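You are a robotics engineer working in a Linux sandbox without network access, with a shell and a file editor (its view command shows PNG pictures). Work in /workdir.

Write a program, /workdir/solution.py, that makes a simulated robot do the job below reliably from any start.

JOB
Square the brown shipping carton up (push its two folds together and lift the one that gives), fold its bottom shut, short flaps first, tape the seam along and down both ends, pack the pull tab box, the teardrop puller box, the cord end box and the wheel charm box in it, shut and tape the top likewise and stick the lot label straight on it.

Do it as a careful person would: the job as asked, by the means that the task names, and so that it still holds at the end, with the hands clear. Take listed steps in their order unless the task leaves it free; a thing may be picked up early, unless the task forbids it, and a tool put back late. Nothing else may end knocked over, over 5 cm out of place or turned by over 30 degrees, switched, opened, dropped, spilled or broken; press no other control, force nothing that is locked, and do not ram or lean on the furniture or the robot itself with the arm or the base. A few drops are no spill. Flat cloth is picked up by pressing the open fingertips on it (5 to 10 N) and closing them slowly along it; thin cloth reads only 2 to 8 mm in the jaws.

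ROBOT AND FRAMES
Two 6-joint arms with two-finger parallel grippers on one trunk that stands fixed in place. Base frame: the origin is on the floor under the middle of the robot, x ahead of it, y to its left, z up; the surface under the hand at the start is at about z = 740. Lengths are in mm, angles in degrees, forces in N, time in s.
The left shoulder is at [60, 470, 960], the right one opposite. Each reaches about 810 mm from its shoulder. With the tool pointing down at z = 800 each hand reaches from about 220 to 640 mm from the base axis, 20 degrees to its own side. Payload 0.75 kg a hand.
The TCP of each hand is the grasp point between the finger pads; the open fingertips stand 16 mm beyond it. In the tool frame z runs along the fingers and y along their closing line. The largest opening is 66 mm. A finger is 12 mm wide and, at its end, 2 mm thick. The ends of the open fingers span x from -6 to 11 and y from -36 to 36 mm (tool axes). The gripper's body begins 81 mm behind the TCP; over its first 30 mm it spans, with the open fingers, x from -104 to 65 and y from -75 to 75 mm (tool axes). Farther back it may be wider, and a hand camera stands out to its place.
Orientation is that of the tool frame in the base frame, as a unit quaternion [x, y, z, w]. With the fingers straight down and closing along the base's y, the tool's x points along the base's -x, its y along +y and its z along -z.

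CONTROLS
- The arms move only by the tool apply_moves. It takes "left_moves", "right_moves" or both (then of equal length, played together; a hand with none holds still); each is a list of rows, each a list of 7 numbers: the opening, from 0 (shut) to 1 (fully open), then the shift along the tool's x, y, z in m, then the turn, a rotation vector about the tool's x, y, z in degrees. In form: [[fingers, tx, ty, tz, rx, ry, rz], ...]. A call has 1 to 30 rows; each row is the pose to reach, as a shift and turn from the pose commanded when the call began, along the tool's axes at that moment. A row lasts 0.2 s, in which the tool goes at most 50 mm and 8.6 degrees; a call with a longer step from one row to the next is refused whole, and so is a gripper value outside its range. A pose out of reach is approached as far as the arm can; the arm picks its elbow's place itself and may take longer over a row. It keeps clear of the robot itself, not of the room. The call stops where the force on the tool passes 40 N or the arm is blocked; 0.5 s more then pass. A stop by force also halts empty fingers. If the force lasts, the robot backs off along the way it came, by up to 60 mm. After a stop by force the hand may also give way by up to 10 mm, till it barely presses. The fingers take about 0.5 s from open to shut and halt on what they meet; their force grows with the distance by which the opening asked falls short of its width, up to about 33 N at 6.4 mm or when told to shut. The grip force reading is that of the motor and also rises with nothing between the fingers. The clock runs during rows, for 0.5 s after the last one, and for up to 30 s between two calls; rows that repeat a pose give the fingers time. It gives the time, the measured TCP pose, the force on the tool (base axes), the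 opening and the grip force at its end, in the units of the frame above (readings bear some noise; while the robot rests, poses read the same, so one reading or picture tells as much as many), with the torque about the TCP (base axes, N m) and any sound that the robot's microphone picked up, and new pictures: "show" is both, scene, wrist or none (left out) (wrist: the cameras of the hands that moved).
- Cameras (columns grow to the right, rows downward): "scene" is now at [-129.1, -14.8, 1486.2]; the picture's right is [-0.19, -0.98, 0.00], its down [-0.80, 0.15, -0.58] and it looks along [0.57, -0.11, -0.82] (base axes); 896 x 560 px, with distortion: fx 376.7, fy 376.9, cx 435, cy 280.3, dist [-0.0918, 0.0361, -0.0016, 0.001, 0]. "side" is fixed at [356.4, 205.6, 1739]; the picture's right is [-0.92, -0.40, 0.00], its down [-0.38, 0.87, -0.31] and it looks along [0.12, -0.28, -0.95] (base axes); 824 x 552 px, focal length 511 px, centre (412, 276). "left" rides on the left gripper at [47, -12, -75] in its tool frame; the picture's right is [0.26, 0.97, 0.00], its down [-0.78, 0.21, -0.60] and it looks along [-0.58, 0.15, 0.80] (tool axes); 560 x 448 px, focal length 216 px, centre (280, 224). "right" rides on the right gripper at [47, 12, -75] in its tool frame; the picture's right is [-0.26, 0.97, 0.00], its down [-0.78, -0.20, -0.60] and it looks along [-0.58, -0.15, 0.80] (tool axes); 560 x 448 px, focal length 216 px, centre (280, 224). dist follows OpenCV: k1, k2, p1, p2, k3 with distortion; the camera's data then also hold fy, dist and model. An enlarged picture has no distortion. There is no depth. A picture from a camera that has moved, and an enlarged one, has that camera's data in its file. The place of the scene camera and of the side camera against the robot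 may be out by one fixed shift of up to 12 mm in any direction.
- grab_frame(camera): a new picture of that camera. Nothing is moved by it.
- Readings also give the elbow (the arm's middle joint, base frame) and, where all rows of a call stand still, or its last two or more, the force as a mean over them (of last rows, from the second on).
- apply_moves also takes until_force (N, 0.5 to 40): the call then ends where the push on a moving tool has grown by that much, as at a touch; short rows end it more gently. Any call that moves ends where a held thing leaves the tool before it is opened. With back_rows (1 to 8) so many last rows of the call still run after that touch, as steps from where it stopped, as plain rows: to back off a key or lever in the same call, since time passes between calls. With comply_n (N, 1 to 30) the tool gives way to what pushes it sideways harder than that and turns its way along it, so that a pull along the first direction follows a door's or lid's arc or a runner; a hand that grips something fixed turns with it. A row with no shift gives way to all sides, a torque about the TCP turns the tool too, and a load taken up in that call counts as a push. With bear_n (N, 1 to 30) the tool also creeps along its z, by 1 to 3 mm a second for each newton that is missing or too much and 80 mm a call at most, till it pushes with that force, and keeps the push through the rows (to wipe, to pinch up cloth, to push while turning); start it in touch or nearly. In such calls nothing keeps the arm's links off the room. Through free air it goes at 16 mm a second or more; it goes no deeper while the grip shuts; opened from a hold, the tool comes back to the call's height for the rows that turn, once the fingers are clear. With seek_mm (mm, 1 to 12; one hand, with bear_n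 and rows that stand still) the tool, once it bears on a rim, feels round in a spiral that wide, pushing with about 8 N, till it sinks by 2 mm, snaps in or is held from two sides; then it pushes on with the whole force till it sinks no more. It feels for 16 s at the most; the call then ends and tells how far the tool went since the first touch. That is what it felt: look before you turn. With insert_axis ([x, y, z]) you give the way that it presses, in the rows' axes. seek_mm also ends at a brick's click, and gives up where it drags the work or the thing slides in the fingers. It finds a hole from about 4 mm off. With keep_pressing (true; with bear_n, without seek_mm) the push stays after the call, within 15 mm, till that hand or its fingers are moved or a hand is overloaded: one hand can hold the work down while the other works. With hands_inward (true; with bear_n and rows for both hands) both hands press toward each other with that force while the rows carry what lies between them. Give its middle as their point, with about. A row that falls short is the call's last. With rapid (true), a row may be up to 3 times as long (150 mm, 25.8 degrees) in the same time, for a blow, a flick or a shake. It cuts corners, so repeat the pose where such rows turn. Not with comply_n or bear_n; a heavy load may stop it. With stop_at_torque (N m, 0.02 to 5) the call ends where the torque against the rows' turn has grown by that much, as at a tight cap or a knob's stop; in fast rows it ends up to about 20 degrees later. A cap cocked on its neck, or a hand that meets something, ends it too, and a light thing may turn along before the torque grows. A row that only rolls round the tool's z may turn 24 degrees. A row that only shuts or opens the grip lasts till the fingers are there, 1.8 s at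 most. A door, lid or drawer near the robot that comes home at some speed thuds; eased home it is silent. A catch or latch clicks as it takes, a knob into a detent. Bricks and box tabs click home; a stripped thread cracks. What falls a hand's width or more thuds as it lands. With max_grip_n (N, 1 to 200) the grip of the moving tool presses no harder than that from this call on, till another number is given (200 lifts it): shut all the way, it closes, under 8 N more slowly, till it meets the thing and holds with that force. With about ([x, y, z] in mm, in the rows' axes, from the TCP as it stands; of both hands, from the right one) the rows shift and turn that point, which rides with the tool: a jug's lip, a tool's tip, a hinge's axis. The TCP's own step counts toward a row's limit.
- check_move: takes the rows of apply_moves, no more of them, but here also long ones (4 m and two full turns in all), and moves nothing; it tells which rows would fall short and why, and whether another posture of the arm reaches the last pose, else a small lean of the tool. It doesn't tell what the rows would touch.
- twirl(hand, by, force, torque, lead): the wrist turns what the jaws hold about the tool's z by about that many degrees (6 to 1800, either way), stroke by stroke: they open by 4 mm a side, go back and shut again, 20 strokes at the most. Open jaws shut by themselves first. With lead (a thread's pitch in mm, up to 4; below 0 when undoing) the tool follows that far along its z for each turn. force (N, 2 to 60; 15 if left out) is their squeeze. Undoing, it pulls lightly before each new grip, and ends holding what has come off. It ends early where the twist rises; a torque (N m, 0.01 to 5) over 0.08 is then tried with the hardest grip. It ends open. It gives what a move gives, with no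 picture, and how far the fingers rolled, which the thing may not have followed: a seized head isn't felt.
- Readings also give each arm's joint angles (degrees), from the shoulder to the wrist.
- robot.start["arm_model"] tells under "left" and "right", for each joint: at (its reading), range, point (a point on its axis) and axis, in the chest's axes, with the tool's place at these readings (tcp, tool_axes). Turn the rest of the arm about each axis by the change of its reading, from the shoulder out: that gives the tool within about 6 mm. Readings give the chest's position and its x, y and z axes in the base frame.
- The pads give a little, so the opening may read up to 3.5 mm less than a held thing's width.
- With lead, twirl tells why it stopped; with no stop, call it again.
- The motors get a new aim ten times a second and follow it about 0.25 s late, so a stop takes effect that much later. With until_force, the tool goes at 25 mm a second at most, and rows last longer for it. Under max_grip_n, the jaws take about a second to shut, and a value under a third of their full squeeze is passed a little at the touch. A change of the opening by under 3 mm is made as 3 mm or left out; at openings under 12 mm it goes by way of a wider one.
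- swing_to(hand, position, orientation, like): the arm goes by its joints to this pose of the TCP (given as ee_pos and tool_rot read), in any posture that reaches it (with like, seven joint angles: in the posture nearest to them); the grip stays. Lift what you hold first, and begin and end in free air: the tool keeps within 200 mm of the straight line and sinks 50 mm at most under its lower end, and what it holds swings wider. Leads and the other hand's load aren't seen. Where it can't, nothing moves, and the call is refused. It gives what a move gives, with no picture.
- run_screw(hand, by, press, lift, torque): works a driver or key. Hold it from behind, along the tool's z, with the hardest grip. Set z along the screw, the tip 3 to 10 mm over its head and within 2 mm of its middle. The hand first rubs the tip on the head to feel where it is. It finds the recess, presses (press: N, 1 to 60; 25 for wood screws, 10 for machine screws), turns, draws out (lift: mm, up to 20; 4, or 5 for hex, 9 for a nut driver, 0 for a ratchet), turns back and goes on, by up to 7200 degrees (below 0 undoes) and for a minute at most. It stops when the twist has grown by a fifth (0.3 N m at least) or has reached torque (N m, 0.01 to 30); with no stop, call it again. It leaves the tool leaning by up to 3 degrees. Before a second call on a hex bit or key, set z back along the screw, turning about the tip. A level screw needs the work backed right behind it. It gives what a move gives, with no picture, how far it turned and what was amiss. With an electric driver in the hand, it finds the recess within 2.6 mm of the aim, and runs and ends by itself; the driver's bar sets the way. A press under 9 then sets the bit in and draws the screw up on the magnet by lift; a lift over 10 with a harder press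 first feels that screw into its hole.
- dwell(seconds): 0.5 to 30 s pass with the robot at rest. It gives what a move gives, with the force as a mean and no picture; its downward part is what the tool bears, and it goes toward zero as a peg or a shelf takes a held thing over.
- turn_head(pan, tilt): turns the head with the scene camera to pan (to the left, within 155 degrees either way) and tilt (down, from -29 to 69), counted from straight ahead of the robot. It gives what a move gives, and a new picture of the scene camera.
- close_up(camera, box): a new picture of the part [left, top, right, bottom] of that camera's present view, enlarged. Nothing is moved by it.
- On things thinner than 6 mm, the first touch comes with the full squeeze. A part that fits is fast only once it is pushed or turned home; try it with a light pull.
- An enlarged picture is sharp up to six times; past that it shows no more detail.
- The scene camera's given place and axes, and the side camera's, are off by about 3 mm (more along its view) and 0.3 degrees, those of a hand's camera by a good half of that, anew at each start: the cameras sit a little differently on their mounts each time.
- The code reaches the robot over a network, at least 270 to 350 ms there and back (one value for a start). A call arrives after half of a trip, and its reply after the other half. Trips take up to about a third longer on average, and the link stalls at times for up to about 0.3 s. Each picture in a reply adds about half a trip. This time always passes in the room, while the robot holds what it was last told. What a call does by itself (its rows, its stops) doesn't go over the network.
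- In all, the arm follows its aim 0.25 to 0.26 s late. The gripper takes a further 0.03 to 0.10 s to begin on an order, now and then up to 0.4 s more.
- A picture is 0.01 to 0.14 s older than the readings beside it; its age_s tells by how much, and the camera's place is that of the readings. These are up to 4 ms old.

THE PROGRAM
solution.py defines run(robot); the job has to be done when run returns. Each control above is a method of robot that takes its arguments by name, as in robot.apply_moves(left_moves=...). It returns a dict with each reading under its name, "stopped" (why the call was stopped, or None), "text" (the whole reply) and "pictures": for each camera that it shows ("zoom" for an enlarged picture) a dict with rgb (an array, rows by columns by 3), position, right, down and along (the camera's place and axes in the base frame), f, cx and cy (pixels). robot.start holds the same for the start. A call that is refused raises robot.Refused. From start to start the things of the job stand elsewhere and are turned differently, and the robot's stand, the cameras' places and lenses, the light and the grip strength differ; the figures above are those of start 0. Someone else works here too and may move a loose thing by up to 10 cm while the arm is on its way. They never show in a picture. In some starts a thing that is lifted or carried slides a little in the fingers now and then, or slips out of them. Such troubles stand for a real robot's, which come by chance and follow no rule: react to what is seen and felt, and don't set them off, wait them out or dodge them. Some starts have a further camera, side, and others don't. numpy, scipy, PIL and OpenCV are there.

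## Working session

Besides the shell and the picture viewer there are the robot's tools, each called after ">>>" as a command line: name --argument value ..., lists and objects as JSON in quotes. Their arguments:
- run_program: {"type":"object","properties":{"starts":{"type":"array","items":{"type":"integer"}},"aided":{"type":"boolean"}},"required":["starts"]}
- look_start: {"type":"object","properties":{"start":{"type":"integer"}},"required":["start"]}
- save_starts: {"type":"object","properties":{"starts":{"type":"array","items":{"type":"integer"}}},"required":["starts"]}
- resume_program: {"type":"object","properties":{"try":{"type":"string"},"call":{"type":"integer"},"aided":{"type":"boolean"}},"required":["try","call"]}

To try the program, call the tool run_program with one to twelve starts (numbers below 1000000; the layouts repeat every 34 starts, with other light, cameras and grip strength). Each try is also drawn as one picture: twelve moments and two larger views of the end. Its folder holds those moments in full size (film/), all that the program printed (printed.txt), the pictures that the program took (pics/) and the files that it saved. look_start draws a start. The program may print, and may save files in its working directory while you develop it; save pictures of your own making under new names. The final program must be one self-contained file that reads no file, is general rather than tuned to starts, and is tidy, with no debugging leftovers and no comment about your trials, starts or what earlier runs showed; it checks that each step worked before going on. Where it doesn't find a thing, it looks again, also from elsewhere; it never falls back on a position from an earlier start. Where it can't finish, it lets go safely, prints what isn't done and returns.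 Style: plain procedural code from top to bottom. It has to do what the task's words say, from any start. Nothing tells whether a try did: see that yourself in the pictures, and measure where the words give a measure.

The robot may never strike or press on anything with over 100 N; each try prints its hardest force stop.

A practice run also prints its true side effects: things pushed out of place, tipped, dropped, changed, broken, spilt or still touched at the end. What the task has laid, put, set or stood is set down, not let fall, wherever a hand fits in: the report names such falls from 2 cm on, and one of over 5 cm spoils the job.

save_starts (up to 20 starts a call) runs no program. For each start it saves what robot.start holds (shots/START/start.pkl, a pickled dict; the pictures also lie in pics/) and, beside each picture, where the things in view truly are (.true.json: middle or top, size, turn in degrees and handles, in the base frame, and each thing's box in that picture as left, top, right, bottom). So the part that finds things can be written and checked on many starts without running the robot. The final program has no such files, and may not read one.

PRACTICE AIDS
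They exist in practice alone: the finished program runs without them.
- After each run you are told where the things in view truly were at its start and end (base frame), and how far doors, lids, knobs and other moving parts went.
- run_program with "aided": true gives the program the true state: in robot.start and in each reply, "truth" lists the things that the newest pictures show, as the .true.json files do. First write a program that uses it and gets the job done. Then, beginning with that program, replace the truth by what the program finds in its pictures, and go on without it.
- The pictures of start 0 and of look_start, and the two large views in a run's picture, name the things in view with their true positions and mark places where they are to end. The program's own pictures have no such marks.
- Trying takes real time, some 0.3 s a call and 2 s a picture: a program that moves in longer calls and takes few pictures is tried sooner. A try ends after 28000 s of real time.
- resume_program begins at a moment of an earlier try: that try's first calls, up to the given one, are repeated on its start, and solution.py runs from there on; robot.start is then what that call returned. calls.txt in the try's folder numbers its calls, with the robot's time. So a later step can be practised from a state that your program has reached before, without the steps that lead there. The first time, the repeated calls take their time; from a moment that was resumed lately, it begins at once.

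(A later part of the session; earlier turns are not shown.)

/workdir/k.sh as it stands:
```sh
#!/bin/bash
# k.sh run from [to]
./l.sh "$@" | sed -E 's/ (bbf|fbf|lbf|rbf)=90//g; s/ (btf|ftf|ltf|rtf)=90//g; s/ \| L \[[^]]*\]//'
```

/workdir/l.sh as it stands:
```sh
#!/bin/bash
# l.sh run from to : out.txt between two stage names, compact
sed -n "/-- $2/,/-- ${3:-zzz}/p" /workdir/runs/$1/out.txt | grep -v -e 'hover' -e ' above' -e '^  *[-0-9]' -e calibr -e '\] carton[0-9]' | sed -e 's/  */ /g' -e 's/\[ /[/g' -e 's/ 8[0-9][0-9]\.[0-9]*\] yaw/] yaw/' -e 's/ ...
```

>>> run_program --starts '[35,39,40,43,44,49,52,54]' --aided true

```text
start 35: the program ran to its end; ended at 870 s after 619 calls; force stops 4, the hardest at 40 N; side effects: none; picture: runs/086_start35/film.png
truly, at the start (base frame, mm): brown shipping carton middle [424.0, -117.0, 742.0], turned -65.0 degrees; pull tab box middle [371.0, 111.0, 757.0], turned 29.0 degrees; brown shipping carton inside top [388.0, -134.0, 818.0], turned -65.0 degrees; teardrop puller box middle [426.0, 251.0, 757.0], turned 34.0 degrees; cord end box middle [487.0, 95.0, 757.0], turned 179.0 degrees; wheel charm box middle [551.0, 195.0, 757.0], turned 112.0 degrees; lot label middle [654.0, 119.0, 815.0], turned -78.0 degrees; brown shipping carton left bottom flap middle [337.0, -119.0, 748.0], turned to 0.0 degrees (shut 90.0, open 0.0); brown shipping carton front bottom flap middle [348.0, -152.0, 742.0], turned to 0.0 degrees (shut 90.0, open 0.0); brown shipping carton left wall middle [409.0, -85.0, 748.0], turned to 2.0 degrees (shut 90.0, open 0.0); brown shipping carton back bottom flap middle [413.0, -288.0, 751.0], turned to 0.0 degrees (shut 90.0, open 0.0); brown shipping carton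 left top flap middle [482.0, -51.0, 748.0], turned to 0.0 degrees (shut 90.0, open 0.0); brown shipping carton front top flap middle [500.0, -81.0, 742.0], turned to 0.0 degrees (shut 90.0, open 0.0); brown shipping carton back wall middle [488.0, -252.0, 751.0], turned to 178.0 degrees (shut 90.0, open 0.0); brown shipping carton back top flap middle [564.0, -216.0, 751.0], turned to 0.0 degrees (shut 90.0, open 0.0); label feeder middle [679.0, 125.0, 777.0], turned -78.0 degrees
truly, at the end (base frame, mm): brown shipping carton middle [327.0, -147.0, 861.0], turned -83.0 degrees; pull tab box middle [392.0, 289.0, 757.0], turned -90.0 degrees; brown shipping carton inside top [403.0, -138.0, 901.0], turned -83.0 degrees; teardrop puller box middle [315.0, 293.0, 757.0], turned 91.0 degrees; cord end box middle [386.0, 409.0, 757.0], turned 90.0 degrees; wheel charm box middle [312.0, 409.0, 757.0], turned 90.0 degrees; lot label middle [654.0, 119.0, 815.0], turned -78.0 degrees; brown shipping carton right wall middle [417.0, -250.0, 861.0], turned to 89.2 degrees (shut 90.0, open 0.0); brown shipping carton right bottom flap middle [412.0, -212.0, 902.0], turned to 91.5 degrees (shut 90.0, open 0.0); brown shipping carton right top flap middle [416.0, -250.0, 781.0], turned to 0.0 degrees (shut 90.0, open 0.0); brown shipping carton front bottom flap middle [365.0, -143.0, 907.0], turned to 90.4 degrees (shut 90.0, open 0.0)
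truly, parts that move: brown shipping carton left bottom flap turns from 90 (shut) to 0 (open) degrees: 0 at the start, 0 to 90.1 on the way, 90.1 at the end; brown shipping carton front bottom flap turns from 90 (shut) to 0 (open) degrees: 0 at the start, -0.4 to 90.4 on the way, 90.4 at the end; brown shipping carton left wall turns from 90 (shut) to 0 (open) degrees: 2 at the start, 2 to 135 on the way, 89.2 at the end; brown shipping carton back bottom flap turns from 90 (shut) to 0 (open) degrees: 0 at the start, -8.6 to 90.4 on the way, 90.2 at the end; brown shipping carton left top flap turns from 90 (shut) to 0 (open) degrees: 0 at the start, 0 to 2.6 on the way, 1.1 at the end; brown shipping carton front top flap turns from 90 (shut) to 0 (open) degrees: 0 at the start, -10.1 to 2.8 on the way, 1.2 at the end; brown shipping carton back wall turns from 90 (shut) to 0 (open) degrees: 178 at the start, 45 to 178 on the way, 90.8 at the end; brown shipping carton back top flap turns from 90 (shut) to 0 (open) degrees: 0 at the start, 0 to 17.4 on the way, 6.1 at the end
TROUBLE the tape gun was not found ['attempt:1550', 'tape_up:1350', 'take_gun:1253', 'grip_gun:1214']

start 39: the program ran to its end; ended at 1286 s after 1012 calls; force stops 8, the hardest at 40 N; side effects: tape gun is still touched; picture: runs/086_start39/film.png
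truly, at the start (base frame, mm): brown shipping carton middle [339.0, -191.0, 742.0], turned -52.0 degrees; pull tab box middle [335.0, 49.0, 757.0], turned -3.0 degrees; brown shipping carton inside top [307.0, -215.0, 818.0], turned -52.0 degrees; teardrop puller box middle [306.0, 149.0, 757.0], turned -74.0 degrees; cord end box middle [457.0, 86.0, 757.0], turned 179.0 degrees; wheel charm box middle [434.0, 183.0, 757.0], turned -87.0 degrees; lot label middle [554.0, 115.0, 815.0], turned -90.0 degrees; brown shipping carton left wall middle [317.0, -163.0, 748.0], turned to 2.0 degrees (shut 90.0, open 0.0); brown shipping carton left top flap middle [381.0, -114.0, 748.0], turned to 0.0 degrees (shut 90.0, open 0.0); brown shipping carton front top flap middle [405.0, -140.0, 742.0], turned to 0.0 degrees (shut 90.0, open 0.0); brown shipping carton left bottom flap middle [254.0, -212.0, 748.0], turned to 0.0 degrees (shut 90.0, open 0.0); brown shipping carton front bottom flap middle [272.0, -242.0, 742.0], turned to 0.0 degrees (shut 90.0, open 0.0); label feeder middle [580.0, 115.0, 777.0], turned -90.0 degrees; brown shipping carton back wall middle [430.0, -309.0, 751.0], turned to 178.0 degrees (shut 90.0, open 0.0); brown shipping carton back top flap middle [497.0, -258.0, 751.0], turned to 0.0 degrees (shut 90.0, open 0.0); brown shipping carton back bottom flap middle [364.0, -361.0, 751.0], turned to 0.0 degrees (shut 90.0, open 0.0)
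truly, at the end (base frame, mm): brown shipping carton middle [339.0, -28.0, 861.0], turned -107.0 degrees; pull tab box middle [364.0, 297.0, 757.0], turned -90.0 degrees; brown shipping carton inside top [413.0, -50.0, 901.0], turned -107.0 degrees; teardrop puller box middle [291.0, 292.0, 757.0], turned 91.0 degrees; cord end box middle [442.0, 300.0, 757.0], turned 90.0 degrees; wheel charm box middle [513.0, 286.0, 757.0], turned -90.0 degrees; lot label middle [554.0, 115.0, 815.0], turned -90.0 degrees; brown shipping carton left bottom flap middle [434.0, 20.0, 903.0], turned to 90.0 degrees (shut 90.0, open 0.0); red tape gun middle [411.0, -29.0, 1075.0], turned -97.0 degrees; brown shipping carton left wall middle [445.0, 57.0, 861.0], turned to 89.6 degrees (shut 90.0, open 0.0); brown shipping carton front bottom flap middle [376.0, -39.0, 907.0], turned to 90.3 degrees (shut 90.0, open 0.0); brown shipping carton back bottom flap middle [450.0, -62.0, 907.0], turned to 90.1 degrees (shut 90.0, open 0.0); brown shipping carton left top flap middle [444.0, 57.0, 781.0], turned to 0.8 degrees (shut 90.0, open 0.0); brown shipping carton back wall middle [486.0, -73.0, 861.0], turned to 90.4 degrees (shut 90.0, open 0.0); brown shipping carton front top flap middle [338.0, -27.0, 778.0], turned to -1.3 degrees (shut 90.0, open 0.0); brown shipping carton right bottom flap middle [392.0, -121.0, 903.0], turned to 90.0 degrees (shut 90.0, open 0.0)
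truly, parts that move: brown shipping carton left wall turns from 90 (shut) to 0 (open) degrees: 2 at the start, 2 to 134 on the way, 89.6 at the end; brown shipping carton left top flap turns from 90 (shut) to 0 (open) degrees: 0 at the start, -0.1 to 1.1 on the way, 0.8 at the end; brown shipping carton front top flap turns from 90 (shut) to 0 (open) degrees: 0 at the start, -5 to 2.4 on the way, -1.3 at the end; brown shipping carton left bottom flap turns from 90 (shut) to 0 (open) degrees: 0 at the start, 0 to 91.4 on the way, 90 at the end; brown shipping carton front bottom flap turns from 90 (shut) to 0 (open) degrees: 0 at the start, -1 to 90.4 on the way, 90.3 at the end; brown shipping carton back wall turns from 90 (shut) to 0 (open) degrees: 178 at the start, 45 to 178 on the way, 90.4 at the end; brown shipping carton back top flap turns from 90 (shut) to 0 (open) degrees: 0 at the start, -0.1 to 17.3 on the way, 9.7 at the end; brown shipping carton back bottom flap turns from 90 (shut) to 0 (open) degrees: 0 at the start, -8.6 to 90.4 on the way, 90.1 at the end
TROUBLE stopped in row 3 (right hand): the force on the tool passed its limit at 40 N (the reading ['attempt:1550', 'tape_up:1351', 'tape_seam:1332', 'go:299']

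start 40: the program ran to its end; ended at 848 s after 604 calls; force stops 5, the hardest at 40 N; side effects: tape gun is still touched; picture: runs/086_start40/film.png
truly, at the start (base frame, mm): brown shipping carton middle [370.0, -240.0, 742.0], turned -90.0 degrees; pull tab box middle [265.0, -31.0, 757.0], turned 176.0 degrees; brown shipping carton inside top [330.0, -240.0, 818.0], turned -90.0 degrees; teardrop puller box middle [265.0, 91.0, 757.0], turned -38.0 degrees; cord end box middle [458.0, -63.0, 757.0], turned 121.0 degrees; wheel charm box middle [423.0, 71.0, 757.0], turned -21.0 degrees; lot label middle [554.0, 15.0, 815.0], turned -90.0 degrees; label feeder middle [580.0, 15.0, 777.0], turned -90.0 degrees; brown shipping carton left bottom flap middle [290.0, -205.0, 748.0], turned to 0.0 degrees (shut 90.0, open 0.0); brown shipping carton left wall middle [370.0, -205.0, 748.0], turned to 2.0 degrees (shut 90.0, open 0.0); brown shipping carton front bottom flap middle [286.0, -240.0, 742.0], turned to 0.0 degrees (shut 90.0, open 0.0); brown shipping carton left top flap middle [450.0, -205.0, 748.0], turned to 0.0 degrees (shut 90.0, open 0.0); brown shipping carton front top flap middle [454.0, -240.0, 742.0], turned to 0.0 degrees (shut 90.0, open 0.0); brown shipping carton back bottom flap middle [286.0, -390.0, 751.0], turned to 0.0 degrees (shut 90.0, open 0.0); brown shipping carton back wall middle [370.0, -390.0, 751.0], turned to 178.0 degrees (shut 90.0, open 0.0); brown shipping carton back top flap middle [454.0, -390.0, 751.0], turned to 0.0 degrees (shut 90.0, open 0.0)
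truly, at the end (base frame, mm): brown shipping carton middle [315.0, -32.0, 861.0], turned -102.0 degrees; pull tab box middle [432.0, 287.0, 757.0], turned -91.0 degrees; brown shipping carton inside top [390.0, -48.0, 901.0], turned -102.0 degrees; teardrop puller box middle [289.0, 288.0, 757.0], turned 90.0 degrees; cord end box middle [509.0, 289.0, 757.0], turned -91.0 degrees; wheel charm box middle [360.0, 291.0, 757.0], turned -90.0 degrees; lot label middle [554.0, 15.0, 815.0], turned -90.0 degrees; red tape gun middle [242.0, -221.0, 811.0], turned -40.0 degrees; brown shipping carton right wall middle [367.0, -159.0, 861.0], turned to 89.1 degrees (shut 90.0, open 0.0); brown shipping carton right bottom flap middle [376.0, -121.0, 902.0], turned to 91.2 degrees (shut 90.0, open 0.0)
truly, parts that move: brown shipping carton left bottom flap turns from 90 (shut) to 0 (open) degrees: 0 at the start, 0 to 90.1 on the way, 89.8 at the end; brown shipping carton left wall turns from 90 (shut) to 0 (open) degrees: 2 at the start, 2 to 114.5 on the way, 89.1 at the end; brown shipping carton front bottom flap turns from 90 (shut) to 0 (open) degrees: 0 at the start, -0.8 to 90.4 on the way, 90.2 at the end; brown shipping carton left top flap turns from 90 (shut) to 0 (open) degrees: 0 at the start, 0 to 1.2 on the way, 1.2 at the end; brown shipping carton front top flap turns from 90 (shut) to 0 (open) degrees: 0 at the start, -5 to 7.3 on the way, 1.5 at the end; brown shipping carton back bottom flap turns from 90 (shut) to 0 (open) degrees: 0 at the start, -9 to 90.4 on the way, 90.1 at the end; brown shipping carton back wall turns from 90 (shut) to 0 (open) degrees: 178 at the start, 45 to 178 on the way, 90.9 at the end; brown shipping carton back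 top flap turns from 90 (shut) to 0 (open) degrees: 0 at the start, 0 to 4.4 on the way, 4.4 at the end
TROUBLE the tape gun was not found ['attempt:1550', 'tape_up:1350', 'take_gun:1253', 'grip_gun:1214']

start 43: the program ran to its end; ended at 866 s after 601 calls; force stops 4, the hardest at 40 N; side effects: none; picture: runs/086_start43/film.png
truly, at the start (base frame, mm): brown shipping carton middle [414.0, -77.0, 742.0], turned -72.0 degrees; pull tab box middle [322.0, 144.0, 757.0], turned -37.0 degrees; brown shipping carton inside top [376.0, -90.0, 818.0], turned -72.0 degrees; teardrop puller box middle [300.0, 264.0, 757.0], turned -175.0 degrees; cord end box middle [518.0, 163.0, 757.0], turned 101.0 degrees; wheel charm box middle [463.0, 288.0, 757.0], turned 156.0 degrees; lot label middle [604.0, 215.0, 815.0], turned -90.0 degrees; brown shipping carton left bottom flap middle [327.0, -69.0, 748.0], turned to 0.0 degrees (shut 90.0, open 0.0); brown shipping carton left wall middle [403.0, -44.0, 748.0], turned to 2.0 degrees (shut 90.0, open 0.0); brown shipping carton front bottom flap middle [334.0, -104.0, 742.0], turned to 0.0 degrees (shut 90.0, open 0.0); brown shipping carton left top flap middle [479.0, -19.0, 748.0], turned to 0.0 degrees (shut 90.0, open 0.0); brown shipping carton front top flap middle [493.0, -51.0, 742.0], turned to 0.0 degrees (shut 90.0, open 0.0); brown shipping carton back bottom flap middle [381.0, -246.0, 751.0], turned to 0.0 degrees (shut 90.0, open 0.0); brown shipping carton back wall middle [461.0, -220.0, 751.0], turned to 178.0 degrees (shut 90.0, open 0.0); brown shipping carton back top flap middle [540.0, -193.0, 751.0], turned to 0.0 degrees (shut 90.0, open 0.0); label feeder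 middle [630.0, 215.0, 777.0], turned -90.0 degrees
truly, at the end (base frame, mm): brown shipping carton middle [304.0, 7.0, 861.0], turned -107.0 degrees; pull tab box middle [286.0, 362.0, 757.0], turned 91.0 degrees; brown shipping carton inside top [377.0, -16.0, 901.0], turned -107.0 degrees; teardrop puller box middle [300.0, 264.0, 757.0], turned -175.0 degrees; cord end box middle [364.0, 369.0, 757.0], turned 90.0 degrees; wheel charm box middle [463.0, 288.0, 757.0], turned 156.0 degrees; lot label middle [604.0, 215.0, 815.0], turned -90.0 degrees; brown shipping carton right wall middle [344.0, -123.0, 861.0], turned to 89.7 degrees (shut 90.0, open 0.0)
truly, parts that move: brown shipping carton left bottom flap turns from 90 (shut) to 0 (open) degrees: 0 at the start, -0.9 to 90.1 on the way, 89.9 at the end; brown shipping carton left wall turns from 90 (shut) to 0 (open) degrees: 2 at the start, 2 to 133.6 on the way, 89.7 at the end; brown shipping carton front bottom flap turns from 90 (shut) to 0 (open) degrees: 0 at the start, -2.2 to 90.4 on the way, 90.2 at the end; brown shipping carton left top flap turns from 90 (shut) to 0 (open) degrees: 0 at the start, 0 to 1.3 on the way, 1.2 at the end; brown shipping carton front top flap turns from 90 (shut) to 0 (open) degrees: 0 at the start, -0.1 to 7.3 on the way, 1.2 at the end; brown shipping carton back bottom flap turns from 90 (shut) to 0 (open) degrees: 0 at the start, -7.5 to 90.4 on the way, 90.2 at the end; brown shipping carton back wall turns from 90 (shut) to 0 (open) degrees: 178 at the start, 45 to 178 on the way, 90.3 at the end; brown shipping carton back top flap turns from 90 (shut) to 0 (open) degrees: 0 at the start, 0 to 17.2 on the way, 6.4 at the end
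TROUBLE the tape gun was not found ['attempt:1550', 'tape_up:1350', 'take_gun:1253', 'grip_gun:1214']

start 44: the program ran to its end; ended at 686 s after 431 calls; force stops 0; side effects: lot carton front bottom is still touched; picture: runs/086_start44/film.png
truly, at the start (base frame, mm): brown shipping carton middle [524.0, -180.0, 742.0], turned -85.0 degrees; pull tab box middle [407.0, 35.0, 757.0], turned -114.0 degrees; brown shipping carton inside top [484.0, -183.0, 818.0], turned -85.0 degrees; teardrop puller box middle [388.0, 191.0, 757.0], turned 48.0 degrees; cord end box middle [549.0, 47.0, 757.0], turned -13.0 degrees; wheel charm box middle [547.0, 144.0, 757.0], turned 179.0 degrees; lot label middle [654.0, 115.0, 815.0], turned -90.0 degrees; brown shipping carton left bottom flap middle [441.0, -152.0, 748.0], turned to 0.0 degrees (shut 90.0, open 0.0); brown shipping carton front bottom flap middle [440.0, -187.0, 742.0], turned to 0.0 degrees (shut 90.0, open 0.0); brown shipping carton left wall middle [521.0, -145.0, 748.0], turned to 2.0 degrees (shut 90.0, open 0.0); brown shipping carton back bottom flap middle [453.0, -337.0, 751.0], turned to 0.0 degrees (shut 90.0, open 0.0); brown shipping carton back wall middle [537.0, -329.0, 751.0], turned to 178.0 degrees (shut 90.0, open 0.0); brown shipping carton left top flap middle [601.0, -138.0, 748.0], turned to 0.0 degrees (shut 90.0, open 0.0); brown shipping carton front top flap middle [607.0, -173.0, 742.0], turned to 0.0 degrees (shut 90.0, open 0.0); brown shipping carton back top flap middle [620.0, -322.0, 751.0], turned to 0.0 degrees (shut 90.0, open 0.0); label feeder middle [680.0, 115.0, 777.0], turned -90.0 degrees
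truly, at the end (base frame, mm): brown shipping carton middle [364.0, -66.0, 861.0], turned -88.0 degrees; pull tab box middle [459.0, 292.0, 757.0], turned -91.0 degrees; brown shipping carton inside top [441.0, -64.0, 901.0], turned -88.0 degrees; teardrop puller box middle [314.0, 286.0, 757.0], turned 90.0 degrees; cord end box middle [532.0, 291.0, 757.0], turned -91.0 degrees; wheel charm box middle [388.0, 289.0, 757.0], turned 90.0 degrees; lot label middle [654.0, 115.0, 815.0], turned -90.0 degrees; brown shipping carton left bottom flap middle [438.0, 8.0, 903.0], turned to 90.0 degrees (shut 90.0, open 0.0); brown shipping carton left wall middle [438.0, 47.0, 861.0], turned to 88.7 degrees (shut 90.0, open 0.0); brown shipping carton front bottom flap middle [402.0, -65.0, 907.0], turned to 90.3 degrees (shut 90.0, open 0.0); brown shipping carton back bottom flap middle [492.0, -65.0, 935.0], turned to 42.6 degrees (shut 90.0, open 0.0); brown shipping carton back wall middle [518.0, -65.0, 861.0], turned to 91.3 degrees (shut 90.0, open 0.0); brown shipping carton right wall middle [445.0, -177.0, 861.0], turned to 88.7 degrees (shut 90.0, open 0.0); brown shipping carton left top flap middle [438.0, 47.0, 781.0], turned to 0.0 degrees (shut 90.0, open 0.0); brown shipping carton right bottom flap middle [444.0, -139.0, 903.0], turned to 90.1 degrees (shut 90.0, open 0.0); brown shipping carton front top flap middle [367.0, -66.0, 778.0], turned to 3.4 degrees (shut 90.0, open 0.0)
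truly, parts that move: brown shipping carton left bottom flap turns from 90 (shut) to 0 (open) degrees: 0 at the start, 0 to 90 on the way, 90 at the end; brown shipping carton front bottom flap turns from 90 (shut) to 0 (open) degrees: 0 at the start, -0.4 to 90.3 on the way, 90.3 at the end; brown shipping carton left wall turns from 90 (shut) to 0 (open) degrees: 2 at the start, 2 to 134.1 on the way, 88.7 at the end; brown shipping carton back bottom flap turns from 90 (shut) to 0 (open) degrees: 0 at the start, -8.3 to 74 on the way, 42.6 at the end; brown shipping carton back wall turns from 90 (shut) to 0 (open) degrees: 178 at the start, 45.9 to 178 on the way, 91.3 at the end; brown shipping carton left top flap turns from 90 (shut) to 0 (open) degrees: 0 at the start, 0 to 0 on the way, 0 at the end; brown shipping carton front top flap turns from 90 (shut) to 0 (open) degrees: 0 at the start, -1 to 3.8 on the way, 3.4 at the end; brown shipping carton back top flap turns from 90 (shut) to 0 (open) degrees: 0 at the start, 0 to 2 on the way, 2 at the end
TROUBLE the flaps do not lie flat ['attempt:1550', 'shut_flaps:1170', 'fold_long_flaps:1161', 'hold_shut:1124']

start 49: the program ran to its end; ended at 794 s after 551 calls; force stops 4, the hardest at 40 N; side effects: tape gun on the floor; picture: runs/086_start49/film.png
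truly, at the start (base frame, mm): pull tab box middle [480.0, 93.0, 757.0], turned 41.0 degrees; brown shipping carton inside top [469.0, -139.0, 818.0], turned -89.0 degrees; teardrop puller box middle [401.0, 250.0, 757.0], turned 9.0 degrees; cord end box middle [600.0, 81.0, 757.0], turned 79.0 degrees; wheel charm box middle [598.0, 253.0, 757.0], turned -102.0 degrees; lot label middle [704.0, 158.0, 815.0], turned -89.0 degrees; brown shipping carton left bottom flap middle [429.0, -105.0, 748.0], turned to 0.0 degrees (shut 90.0, open 0.0); brown shipping carton front bottom flap middle [425.0, -140.0, 742.0], turned to 0.0 degrees (shut 90.0, open 0.0); brown shipping carton left wall middle [508.0, -103.0, 748.0], turned to 2.0 degrees (shut 90.0, open 0.0); brown shipping carton back bottom flap middle [428.0, -290.0, 751.0], turned to 0.0 degrees (shut 90.0, open 0.0); brown shipping carton left top flap middle [588.0, -102.0, 748.0], turned to 0.0 degrees (shut 90.0, open 0.0); brown shipping carton back wall middle [512.0, -288.0, 751.0], turned to 178.0 degrees (shut 90.0, open 0.0)
truly, at the end (base frame, mm): brown shipping carton middle [336.0, -32.0, 861.0], turned -98.0 degrees; pull tab box middle [366.0, 413.0, 757.0], turned -90.0 degrees; brown shipping carton inside top [413.0, -43.0, 901.0], turned -98.0 degrees; teardrop puller box middle [368.0, 290.0, 757.0], turned -90.0 degrees; cord end box middle [447.0, 294.0, 757.0], turned 90.0 degrees; wheel charm box middle [598.0, 253.0, 757.0], turned -102.0 degrees; lot label middle [704.0, 158.0, 815.0], turned -89.0 degrees; brown shipping carton right wall middle [398.0, -154.0, 861.0], turned to 89.7 degrees (shut 90.0, open 0.0)
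truly, parts that move: brown shipping carton left bottom flap turns from 90 (shut) to 0 (open) degrees: 0 at the start, 0 to 90 on the way, 89.9 at the end; brown shipping carton front bottom flap turns from 90 (shut) to 0 (open) degrees: 0 at the start, -2 to 90.3 on the way, 90.2 at the end; brown shipping carton left wall turns from 90 (shut) to 0 (open) degrees: 2 at the start, 2 to 135 on the way, 89.7 at the end; brown shipping carton back bottom flap turns from 90 (shut) to 0 (open) degrees: 0 at the start, -8.7 to 90.4 on the way, 90.1 at the end; brown shipping carton left top flap turns from 90 (shut) to 0 (open) degrees: 0 at the start, 0 to 2.5 on the way, 1.2 at the end; brown shipping carton back wall turns from 90 (shut) to 0 (open) degrees: 178 at the start, 45 to 178 on the way, 90.3 at the end; brown shipping carton right bottom flap turns from 90 (shut) to 0 (open) degrees: -0 at the start, -0 to 150.3 on the way, 89.9 at the end; brown shipping carton back top flap turns from 90 (shut) to 0 (open) degrees: 0 at the start, 0 to 18.6 on the way, 8 at the end
TROUBLE the tape gun was not found ['attempt:1550', 'tape_up:1350', 'take_gun:1253', 'grip_gun:1214']

start 52: the program ran to its end; ended at 825 s after 594 calls; force stops 4, the hardest at 40 N; side effects: none; picture: runs/086_start52/film.png
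truly, at the start (base frame, mm): brown shipping carton middle [427.0, -208.0, 742.0], turned -84.0 degrees; pull tab box middle [321.0, -7.0, 757.0], turned -153.0 degrees; brown shipping carton inside top [388.0, -212.0, 818.0], turned -84.0 degrees; teardrop puller box middle [328.0, 124.0, 757.0], turned -145.0 degrees; cord end box middle [439.0, 42.0, 757.0], turned -83.0 degrees; wheel charm box middle [476.0, 146.0, 757.0], turned 169.0 degrees; lot label middle [596.0, 21.0, 815.0], turned -82.0 degrees; brown shipping carton left bottom flap middle [344.0, -181.0, 748.0], turned to 0.0 degrees (shut 90.0, open 0.0); brown shipping carton left wall middle [423.0, -173.0, 748.0], turned to 2.0 degrees (shut 90.0, open 0.0); brown shipping carton front bottom flap middle [344.0, -217.0, 742.0], turned to 0.0 degrees (shut 90.0, open 0.0); brown shipping carton left top flap middle [503.0, -164.0, 748.0], turned to 0.0 degrees (shut 90.0, open 0.0); brown shipping carton front top flap middle [510.0, -199.0, 742.0], turned to 0.0 degrees (shut 90.0, open 0.0); brown shipping carton back bottom flap middle [359.0, -366.0, 751.0], turned to 0.0 degrees (shut 90.0, open 0.0); brown shipping carton back wall middle [443.0, -357.0, 751.0], turned to 178.0 degrees (shut 90.0, open 0.0); brown shipping carton back top flap middle [526.0, -348.0, 751.0], turned to 0.0 degrees (shut 90.0, open 0.0); label feeder middle [622.0, 25.0, 777.0], turned -82.0 degrees
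truly, at the end (base frame, mm): brown shipping carton middle [289.0, 67.0, 861.0], turned -132.0 degrees; pull tab box middle [515.0, 286.0, 757.0], turned -90.0 degrees; brown shipping carton inside top [346.0, 15.0, 901.0], turned -132.0 degrees; teardrop puller box middle [370.0, 288.0, 757.0], turned 90.0 degrees; cord end box middle [441.0, 285.0, 757.0], turned -90.0 degrees; wheel charm box middle [293.0, 294.0, 757.0], turned -90.0 degrees; lot label middle [596.0, 21.0, 815.0], turned -82.0 degrees; red tape gun middle [300.0, -193.0, 781.0], turned 18.0 degrees
truly, parts that move: brown shipping carton left bottom flap turns from 90 (shut) to 0 (open) degrees: 0 at the start, -0.2 to 91.3 on the way, 89.8 at the end; brown shipping carton left wall turns from 90 (shut) to 0 (open) degrees: 2 at the start, 2 to 112.3 on the way, 89.7 at the end; brown shipping carton front bottom flap turns from 90 (shut) to 0 (open) degrees: 0 at the start, -1.1 to 90.3 on the way, 90.1 at the end; brown shipping carton left top flap turns from 90 (shut) to 0 (open) degrees: 0 at the start, 0 to 2.5 on the way, 1.1 at the end; brown shipping carton front top flap turns from 90 (shut) to 0 (open) degrees: 0 at the start, -0.4 to 1.6 on the way, 1.1 at the end; brown shipping carton back bottom flap turns from 90 (shut) to 0 (open) degrees: 0 at the start, -7.6 to 90.3 on the way, 90.1 at the end; brown shipping carton back wall turns from 90 (shut) to 0 (open) degrees: 178 at the start, 45 to 178 on the way, 90.3 at the end; brown shipping carton back top flap turns from 90 (shut) to 0 (open) degrees: 0 at the start, 0 to 17.1 on the way, 6.3 at the end
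TROUBLE the tape gun was not found ['attempt:1550', 'tape_up:1350', 'take_gun:1253', 'grip_gun:1214']

start 54: the program ran to its end; ended at 1049 s after 859 calls; force stops 4, the hardest at 40 N; side effects: tape gun is still touched; picture: runs/086_start54/film.png
truly, at the start (base frame, mm): brown shipping carton middle [449.0, -268.0, 742.0], turned -70.0 degrees; pull tab box middle [326.0, -18.0, 757.0], turned 177.0 degrees; brown shipping carton inside top [412.0, -281.0, 818.0], turned -70.0 degrees; teardrop puller box middle [314.0, 89.0, 757.0], turned -65.0 degrees; cord end box middle [507.0, 2.0, 757.0], turned 108.0 degrees; wheel charm box middle [453.0, 133.0, 757.0], turned -36.0 degrees; lot label middle [598.0, 69.0, 815.0], turned -90.0 degrees; brown shipping carton back wall middle [501.0, -408.0, 751.0], turned to 178.0 degrees (shut 90.0, open 0.0); brown shipping carton back bottom flap middle [423.0, -437.0, 751.0], turned to 0.0 degrees (shut 90.0, open 0.0); brown shipping carton back top flap middle [580.0, -379.0, 751.0], turned to 0.0 degrees (shut 90.0, open 0.0); brown shipping carton left wall middle [437.0, -235.0, 748.0], turned to 2.0 degrees (shut 90.0, open 0.0); brown shipping carton front bottom flap middle [371.0, -297.0, 742.0], turned to 0.0 degrees (shut 90.0, open 0.0); brown shipping carton left bottom flap middle [362.0, -263.0, 748.0], turned to 0.0 degrees (shut 90.0, open 0.0); brown shipping carton front top flap middle [528.0, -238.0, 742.0], turned to 0.0 degrees (shut 90.0, open 0.0); brown shipping carton left top flap middle [512.0, -207.0, 748.0], turned to 0.0 degrees (shut 90.0, open 0.0); red tape gun middle [446.0, -610.0, 769.0], turned 12.0 degrees
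truly, at the end (base frame, mm): brown shipping carton middle [318.0, 76.0, 861.0], turned -114.0 degrees; pull tab box middle [441.0, 284.0, 757.0], turned 90.0 degrees; brown shipping carton inside top [388.0, 45.0, 901.0], turned -114.0 degrees; teardrop puller box middle [364.0, 288.0, 757.0], turned -91.0 degrees; cord end box middle [521.0, 287.0, 757.0], turned 89.0 degrees; wheel charm box middle [287.0, 295.0, 757.0], turned 90.0 degrees; lot label middle [598.0, 69.0, 815.0], turned -90.0 degrees
truly, parts that move: brown shipping carton back wall turns from 90 (shut) to 0 (open) degrees: 178 at the start, 45 to 178 on the way, 90.2 at the end; brown shipping carton back bottom flap turns from 90 (shut) to 0 (open) degrees: 0 at the start, -8.3 to 90.4 on the way, 90.2 at the end; brown shipping carton back top flap turns from 90 (shut) to 0 (open) degrees: 0 at the start, -0.2 to 18 on the way, 8.2 at the end; brown shipping carton left wall turns from 90 (shut) to 0 (open) degrees: 2 at the start, 2 to 134.1 on the way, 89.8 at the end; brown shipping carton front bottom flap turns from 90 (shut) to 0 (open) degrees: 0 at the start, -1.6 to 90.4 on the way, 90.4 at the end; brown shipping carton left bottom flap turns from 90 (shut) to 0 (open) degrees: 0 at the start, 0 to 90.1 on the way, 90.1 at the end; brown shipping carton front top flap turns from 90 (shut) to 0 (open) degrees: 0 at the start, -1.1 to 2.3 on the way, 0.8 at the end; brown shipping carton left top flap turns from 90 (shut) to 0 (open) degrees: 0 at the start, 0 to 2.5 on the way, 1.3 at the end
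TROUBLE the tape gun was not found ['attempt:1550', 'tape_up:1350', 'take_gun:1253', 'grip_gun:1214']
```

```bash
cd /workdir; CUT=150 ./k.sh 086_start49 shortb | grep -v "   F \| F [0-9]" | head -80
```

```text
[356] -- shortb
located t=361 d [2.2 3.6] yaw -2.4 R [-0.2 0.5 0.4] 
creased t=375 d [6.6 -0.8] yaw 2.3 rbf=15 R [0.9 1.6 -1. ] 
located t=382 d [0.1 1.7] yaw -0.1 rbf=15 R [-0.8 0.2 0.3] 
pushed t=390 d [-0.5 1.9] yaw -0.4 rbf=100 R [-3. -3.2 -8.2] 
located t=397 d [-0.5 2.] yaw 0.5 rbf=54 R [0.1 1.4 1.2] 
[404] straddle [-2.1 -0.7 -4.2]
straddled t=406 d [0.3 -4.1] yaw 2.8 rbf=150 R [3.3 1.1 1.9] 
left pushed t=413 d [12.1 -1.4] yaw 0.4 lbf=88 rbf=113 R [6.7 0.5 2.7] 
shorts t=416 d [11.9 -1.7] yaw 0.2 lbf=89 rbf=83 R [1.3 0.9 0.9] 
located t=422 d [-1.8 5.8] yaw -2.2 lbf=89 rbf=83 R [-0.2 1.2 0.8] 
near 48 t=431 d [-3. 7.7] yaw -1.2 fbf=45 lbf=89 rbf=84 R [-1.6 1.9 3.4] 
near t=443 d [-3.9 18.6] yaw -0.6 fbf=38 lbf=88 rbf=84 R [0.7 0.2 2.2] 
located t=451 d [-0.6 5.2] yaw -2.3 fbf=38 lbf=88 rbf=84 R [-0.2 0.4 -1.5] 
far t=467 d [-1.5 6.5] yaw -2.1 bbf=70 fbf=36 lbf=88 rbf=89 R [0.8 0.9 1. ] 
both t=471 d [-7.4 24.2] yaw -12.1 bbf=71 fbf=71 lbf=89 rbf=89 R [-5.4 3.1 1.1] 
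out t=475 d [-7.3 20.1] yaw -16.4 bbf=39 fbf=73 lbf=89 rbf=88 R [-0.8 0.5 -0.7] 
shut t=478 d [-1. 15.] yaw -15.9 tilt 3 bbf=39 ftf=2 R [-0.6 0.8 0.5] 
located t=478 d [5.6 -1.9] yaw -2.0 tilt 3 bbf=39 ftf=2 R [-0.4 1. 0.5] 
[478] gapes 35.5 67.1
Trying again, as the flaps do not lie flat.
located t=494 d [0.7 3.7] yaw -1.1 bbf=39 fbf=51 lbf=88 rbf=88 R [-1.4 0.4 -1. ] 
near 48 t=503 d [3.1 2.3] yaw -0.3 bbf=38 fbf=48 lbf=86 rbf=87 R [0.7 0.7 2.5] 
near t=514 d [2.1 1.5] yaw -0.3 bbf=38 fbf=55 lbf=87 rbf=88 R [-0.2 2.2 0.6] 
located t=521 d [0.7 4.7] yaw -0.3 bbf=38 fbf=56 lbf=87 rbf=88 R [-0.6 0.9 -0.7] 
far t=530 d [1.7 7.5] yaw -0.2 bbf=70 fbf=54 lbf=88 rbf=88 R [-1.9 1.2 1.3] 
both t=534 d [1.3 13.4] yaw -3.3 bbf=71 fbf=55 lbf=88 rbf=88 R [-3. 1.8 0.8] 
out t=538 d [1. 13.3] yaw -3.3 bbf=71 fbf=55 lbf=88 rbf=88 R [-1. -0.5 -0.3] 
shut t=541 d [2.6 12.4] yaw -2.9 R [-0.8 -0.2 0.9] 
located t=541 d [-0.4 3.4] yaw -0.6 R [-0.8 -0.2 0.9] 
[541] gapes 98.8 100.0
[548] -- gunb
[566] gun true roller [-183.9 -33.4 16.9] rot [0.4 4.2 -0.1] seen [-179. -32.2 5. ]
[573] gun15 [-2.5 -0.7 -0.5 -0.1 4.3 -0.1] share 0.84
[573] gun true roller [-180.6 -38.3 18.5] rot [0.2 3.8 0.2] seen [-180.7 -32.6 18.1]
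located t=573 d [0.2 3.2] yaw -0.7 R [2.2 1.8 -0.8] roller [-217. 79.3 911.3] a 130
[584] gun17 [-3.1 -0.6 -0.4 -0. 4.4 -0.1] share 0.63
[584] gun true roller [-177.3 -34.4 20.1] rot [0.5 3.8 -0.2] seen [-181.3 -32.3 18.5]
gun t=593 d [0.3 3.2] yaw -0.6 R [0.3 0.1 0.5] roller [-138. -4.7 859.5] a 92
 >> heard: rip
wall-46 t=598 d [-0.1 2.9] yaw -0.7 R [6. -1.5 0.8] roller [-125.7 -1.2 864.1] a 88
wall-46 t=602 d [-0.1 2.9] yaw -0.7 R [7.6 -2.1 2.4] roller [-124.7 -1.1 865.1] a 88
wall-46 t=606 d [-0.1 3.1] yaw -0.7 R [7.5 -1.8 3.2] roller [-123.7 -1.2 865.1] a 88
wall-46 t=609 d [-0.1 3.1] yaw -0.7 R [5.8 -0.9 3.6] roller [-124.7 -1.2 865.1] a 88
wall-46 t=613 d [-0.1 3.1] yaw -0.7 R [4.1 -1.2 3.3] roller [-125.7 -1.3 864.1] a 88
wall-46 t=616 d [-0.1 3.2] yaw -0.7 R [0.2 -0.4 2. ] roller [-124.1 0.8 864.7] a 89
 >> heard: rip
wall-30 t=620 d [-0.1 3.2] yaw -0.7 R [5. -1.4 -2.6] roller [-125.3 -4.9 874.7] a 89
 >> heard: rip
wall-14 t=625 d [0.1 3.2] yaw -0.7 R [5.2 -2.9 -2.6] roller [-126.2 -3.4 890.7] a 89
 >> heard: rip
wall2 t=628 d [-0. 3.1] yaw -0.6 R [7.1 -0.5 1.7] roller [-116.1 1.4 915.9] a 91
over t=635 d [0.6 3.7] yaw -0.4 R [-1.5 1.9 2.6] roller [-99.6 2.7 926.1] a 91
 >> heard: rip
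edge t=639 d [0. 2.5] yaw -0.5 R [6.4 -1.9 2.8] roller [-81.8 5.2 920.6] a 93
 >> heard: rip, rip
 !! limit left [465.8 12.9 952. ] [35. 63.2 17. 45.5 97.9 -82.2]
half t=653 d [0.1 6.] yaw -0.4 btf=3 R [7. -2.1 2.3] roller [13. -2.4 920.3] a 94
 >> heard: rip, rip
s60 t=658 d [8.1 8.9] yaw -5.5 tilt 1 btf=13 ltf=2 R [-9.3 -0.3 0.2] roller [38.1 -2.7 919.4] a 62
 !! limit right [398.9 106.6 1081.6] [76.3 60. 23.4 -84.8 75.2 -137.9]
 >> heard: rip
s92 t=665 d [27.7 15.4] yaw -10.6 tilt 7 btf=18 ltf=2 R [-41.9 7.2 9.1] roller [17.1 -10.2 929.8] a 4
 !! limit right [396.8 134. 1073.5] [77. 61.3 23.4 -85.3 74.6 -141.1]
s112 t=668 d [26.7 14.9] yaw -10.8 tilt 6 btf=18 ltf=2 R [-62.8 1.5 8.4] roller [17.6 -17.4 928.5] a 
 !! limit right [395. 157.4 1071.1] [77.6 69.4 8.4 -83.3 74.9 -149.6]
s132 t=672 d [14.3 1.9] yaw -11.0 tilt 1 btf=13 R [-67.9 -22.4 -2.1] roller [44.5 -30.2 919.1] a 42
 !! limit right [393.6 176.3 1066.2] [78. 62.6 23.4 -85.5 73.2 -142. ]
beyond t=676 d [14.3 2.1] yaw -11.0 tilt 1 btf=13 R [-90.9 -17.1 20.1] roller [26.8 -27.5 919.9] a 3
 !! limit left [474.9 4.8 925.2] [34.4 63.5 17. 48.4 102.4 -95. ]
 !! limit right [392.9 185.3 1029.3] [78.3 70. 8.4 -84.9 74.3 -153.9]
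wall-12 t=682 d [14.4 0.9] yaw -11.0 tilt 1 btf=12 R [-114. -11.5 25.1] roller [-7.3 -21.8 919.7] a 
[682] F -13.3 w 21.6 pry 0.0
 !! limit right [392.8 186.2 1026.1] [78.3 62.9 23.4 -87.3 73.5 -147.9]
 >> heard: snap
wall-12 t=686 d [14.8 1.1] yaw -10.9 tilt 1 btf=12 R [-105.6 -8.1 24.5] roller [-8.3 -20.1 931.1] a 
[686] F -12.9 w 21.6 pry 5.0
 !! limit right [392.8 186.3 1026.1] [78.3 70. 8.4 -85.4 74.4 -160.6]
wall-12 t=690 d [15.2 1.2] yaw -10.9 tilt 1 btf=13 R [-107.3 -9.2 18.4] roller [-19.4 -23.6 937.6] a
[690] F -12.3 w 21.6 pry 10.0
```

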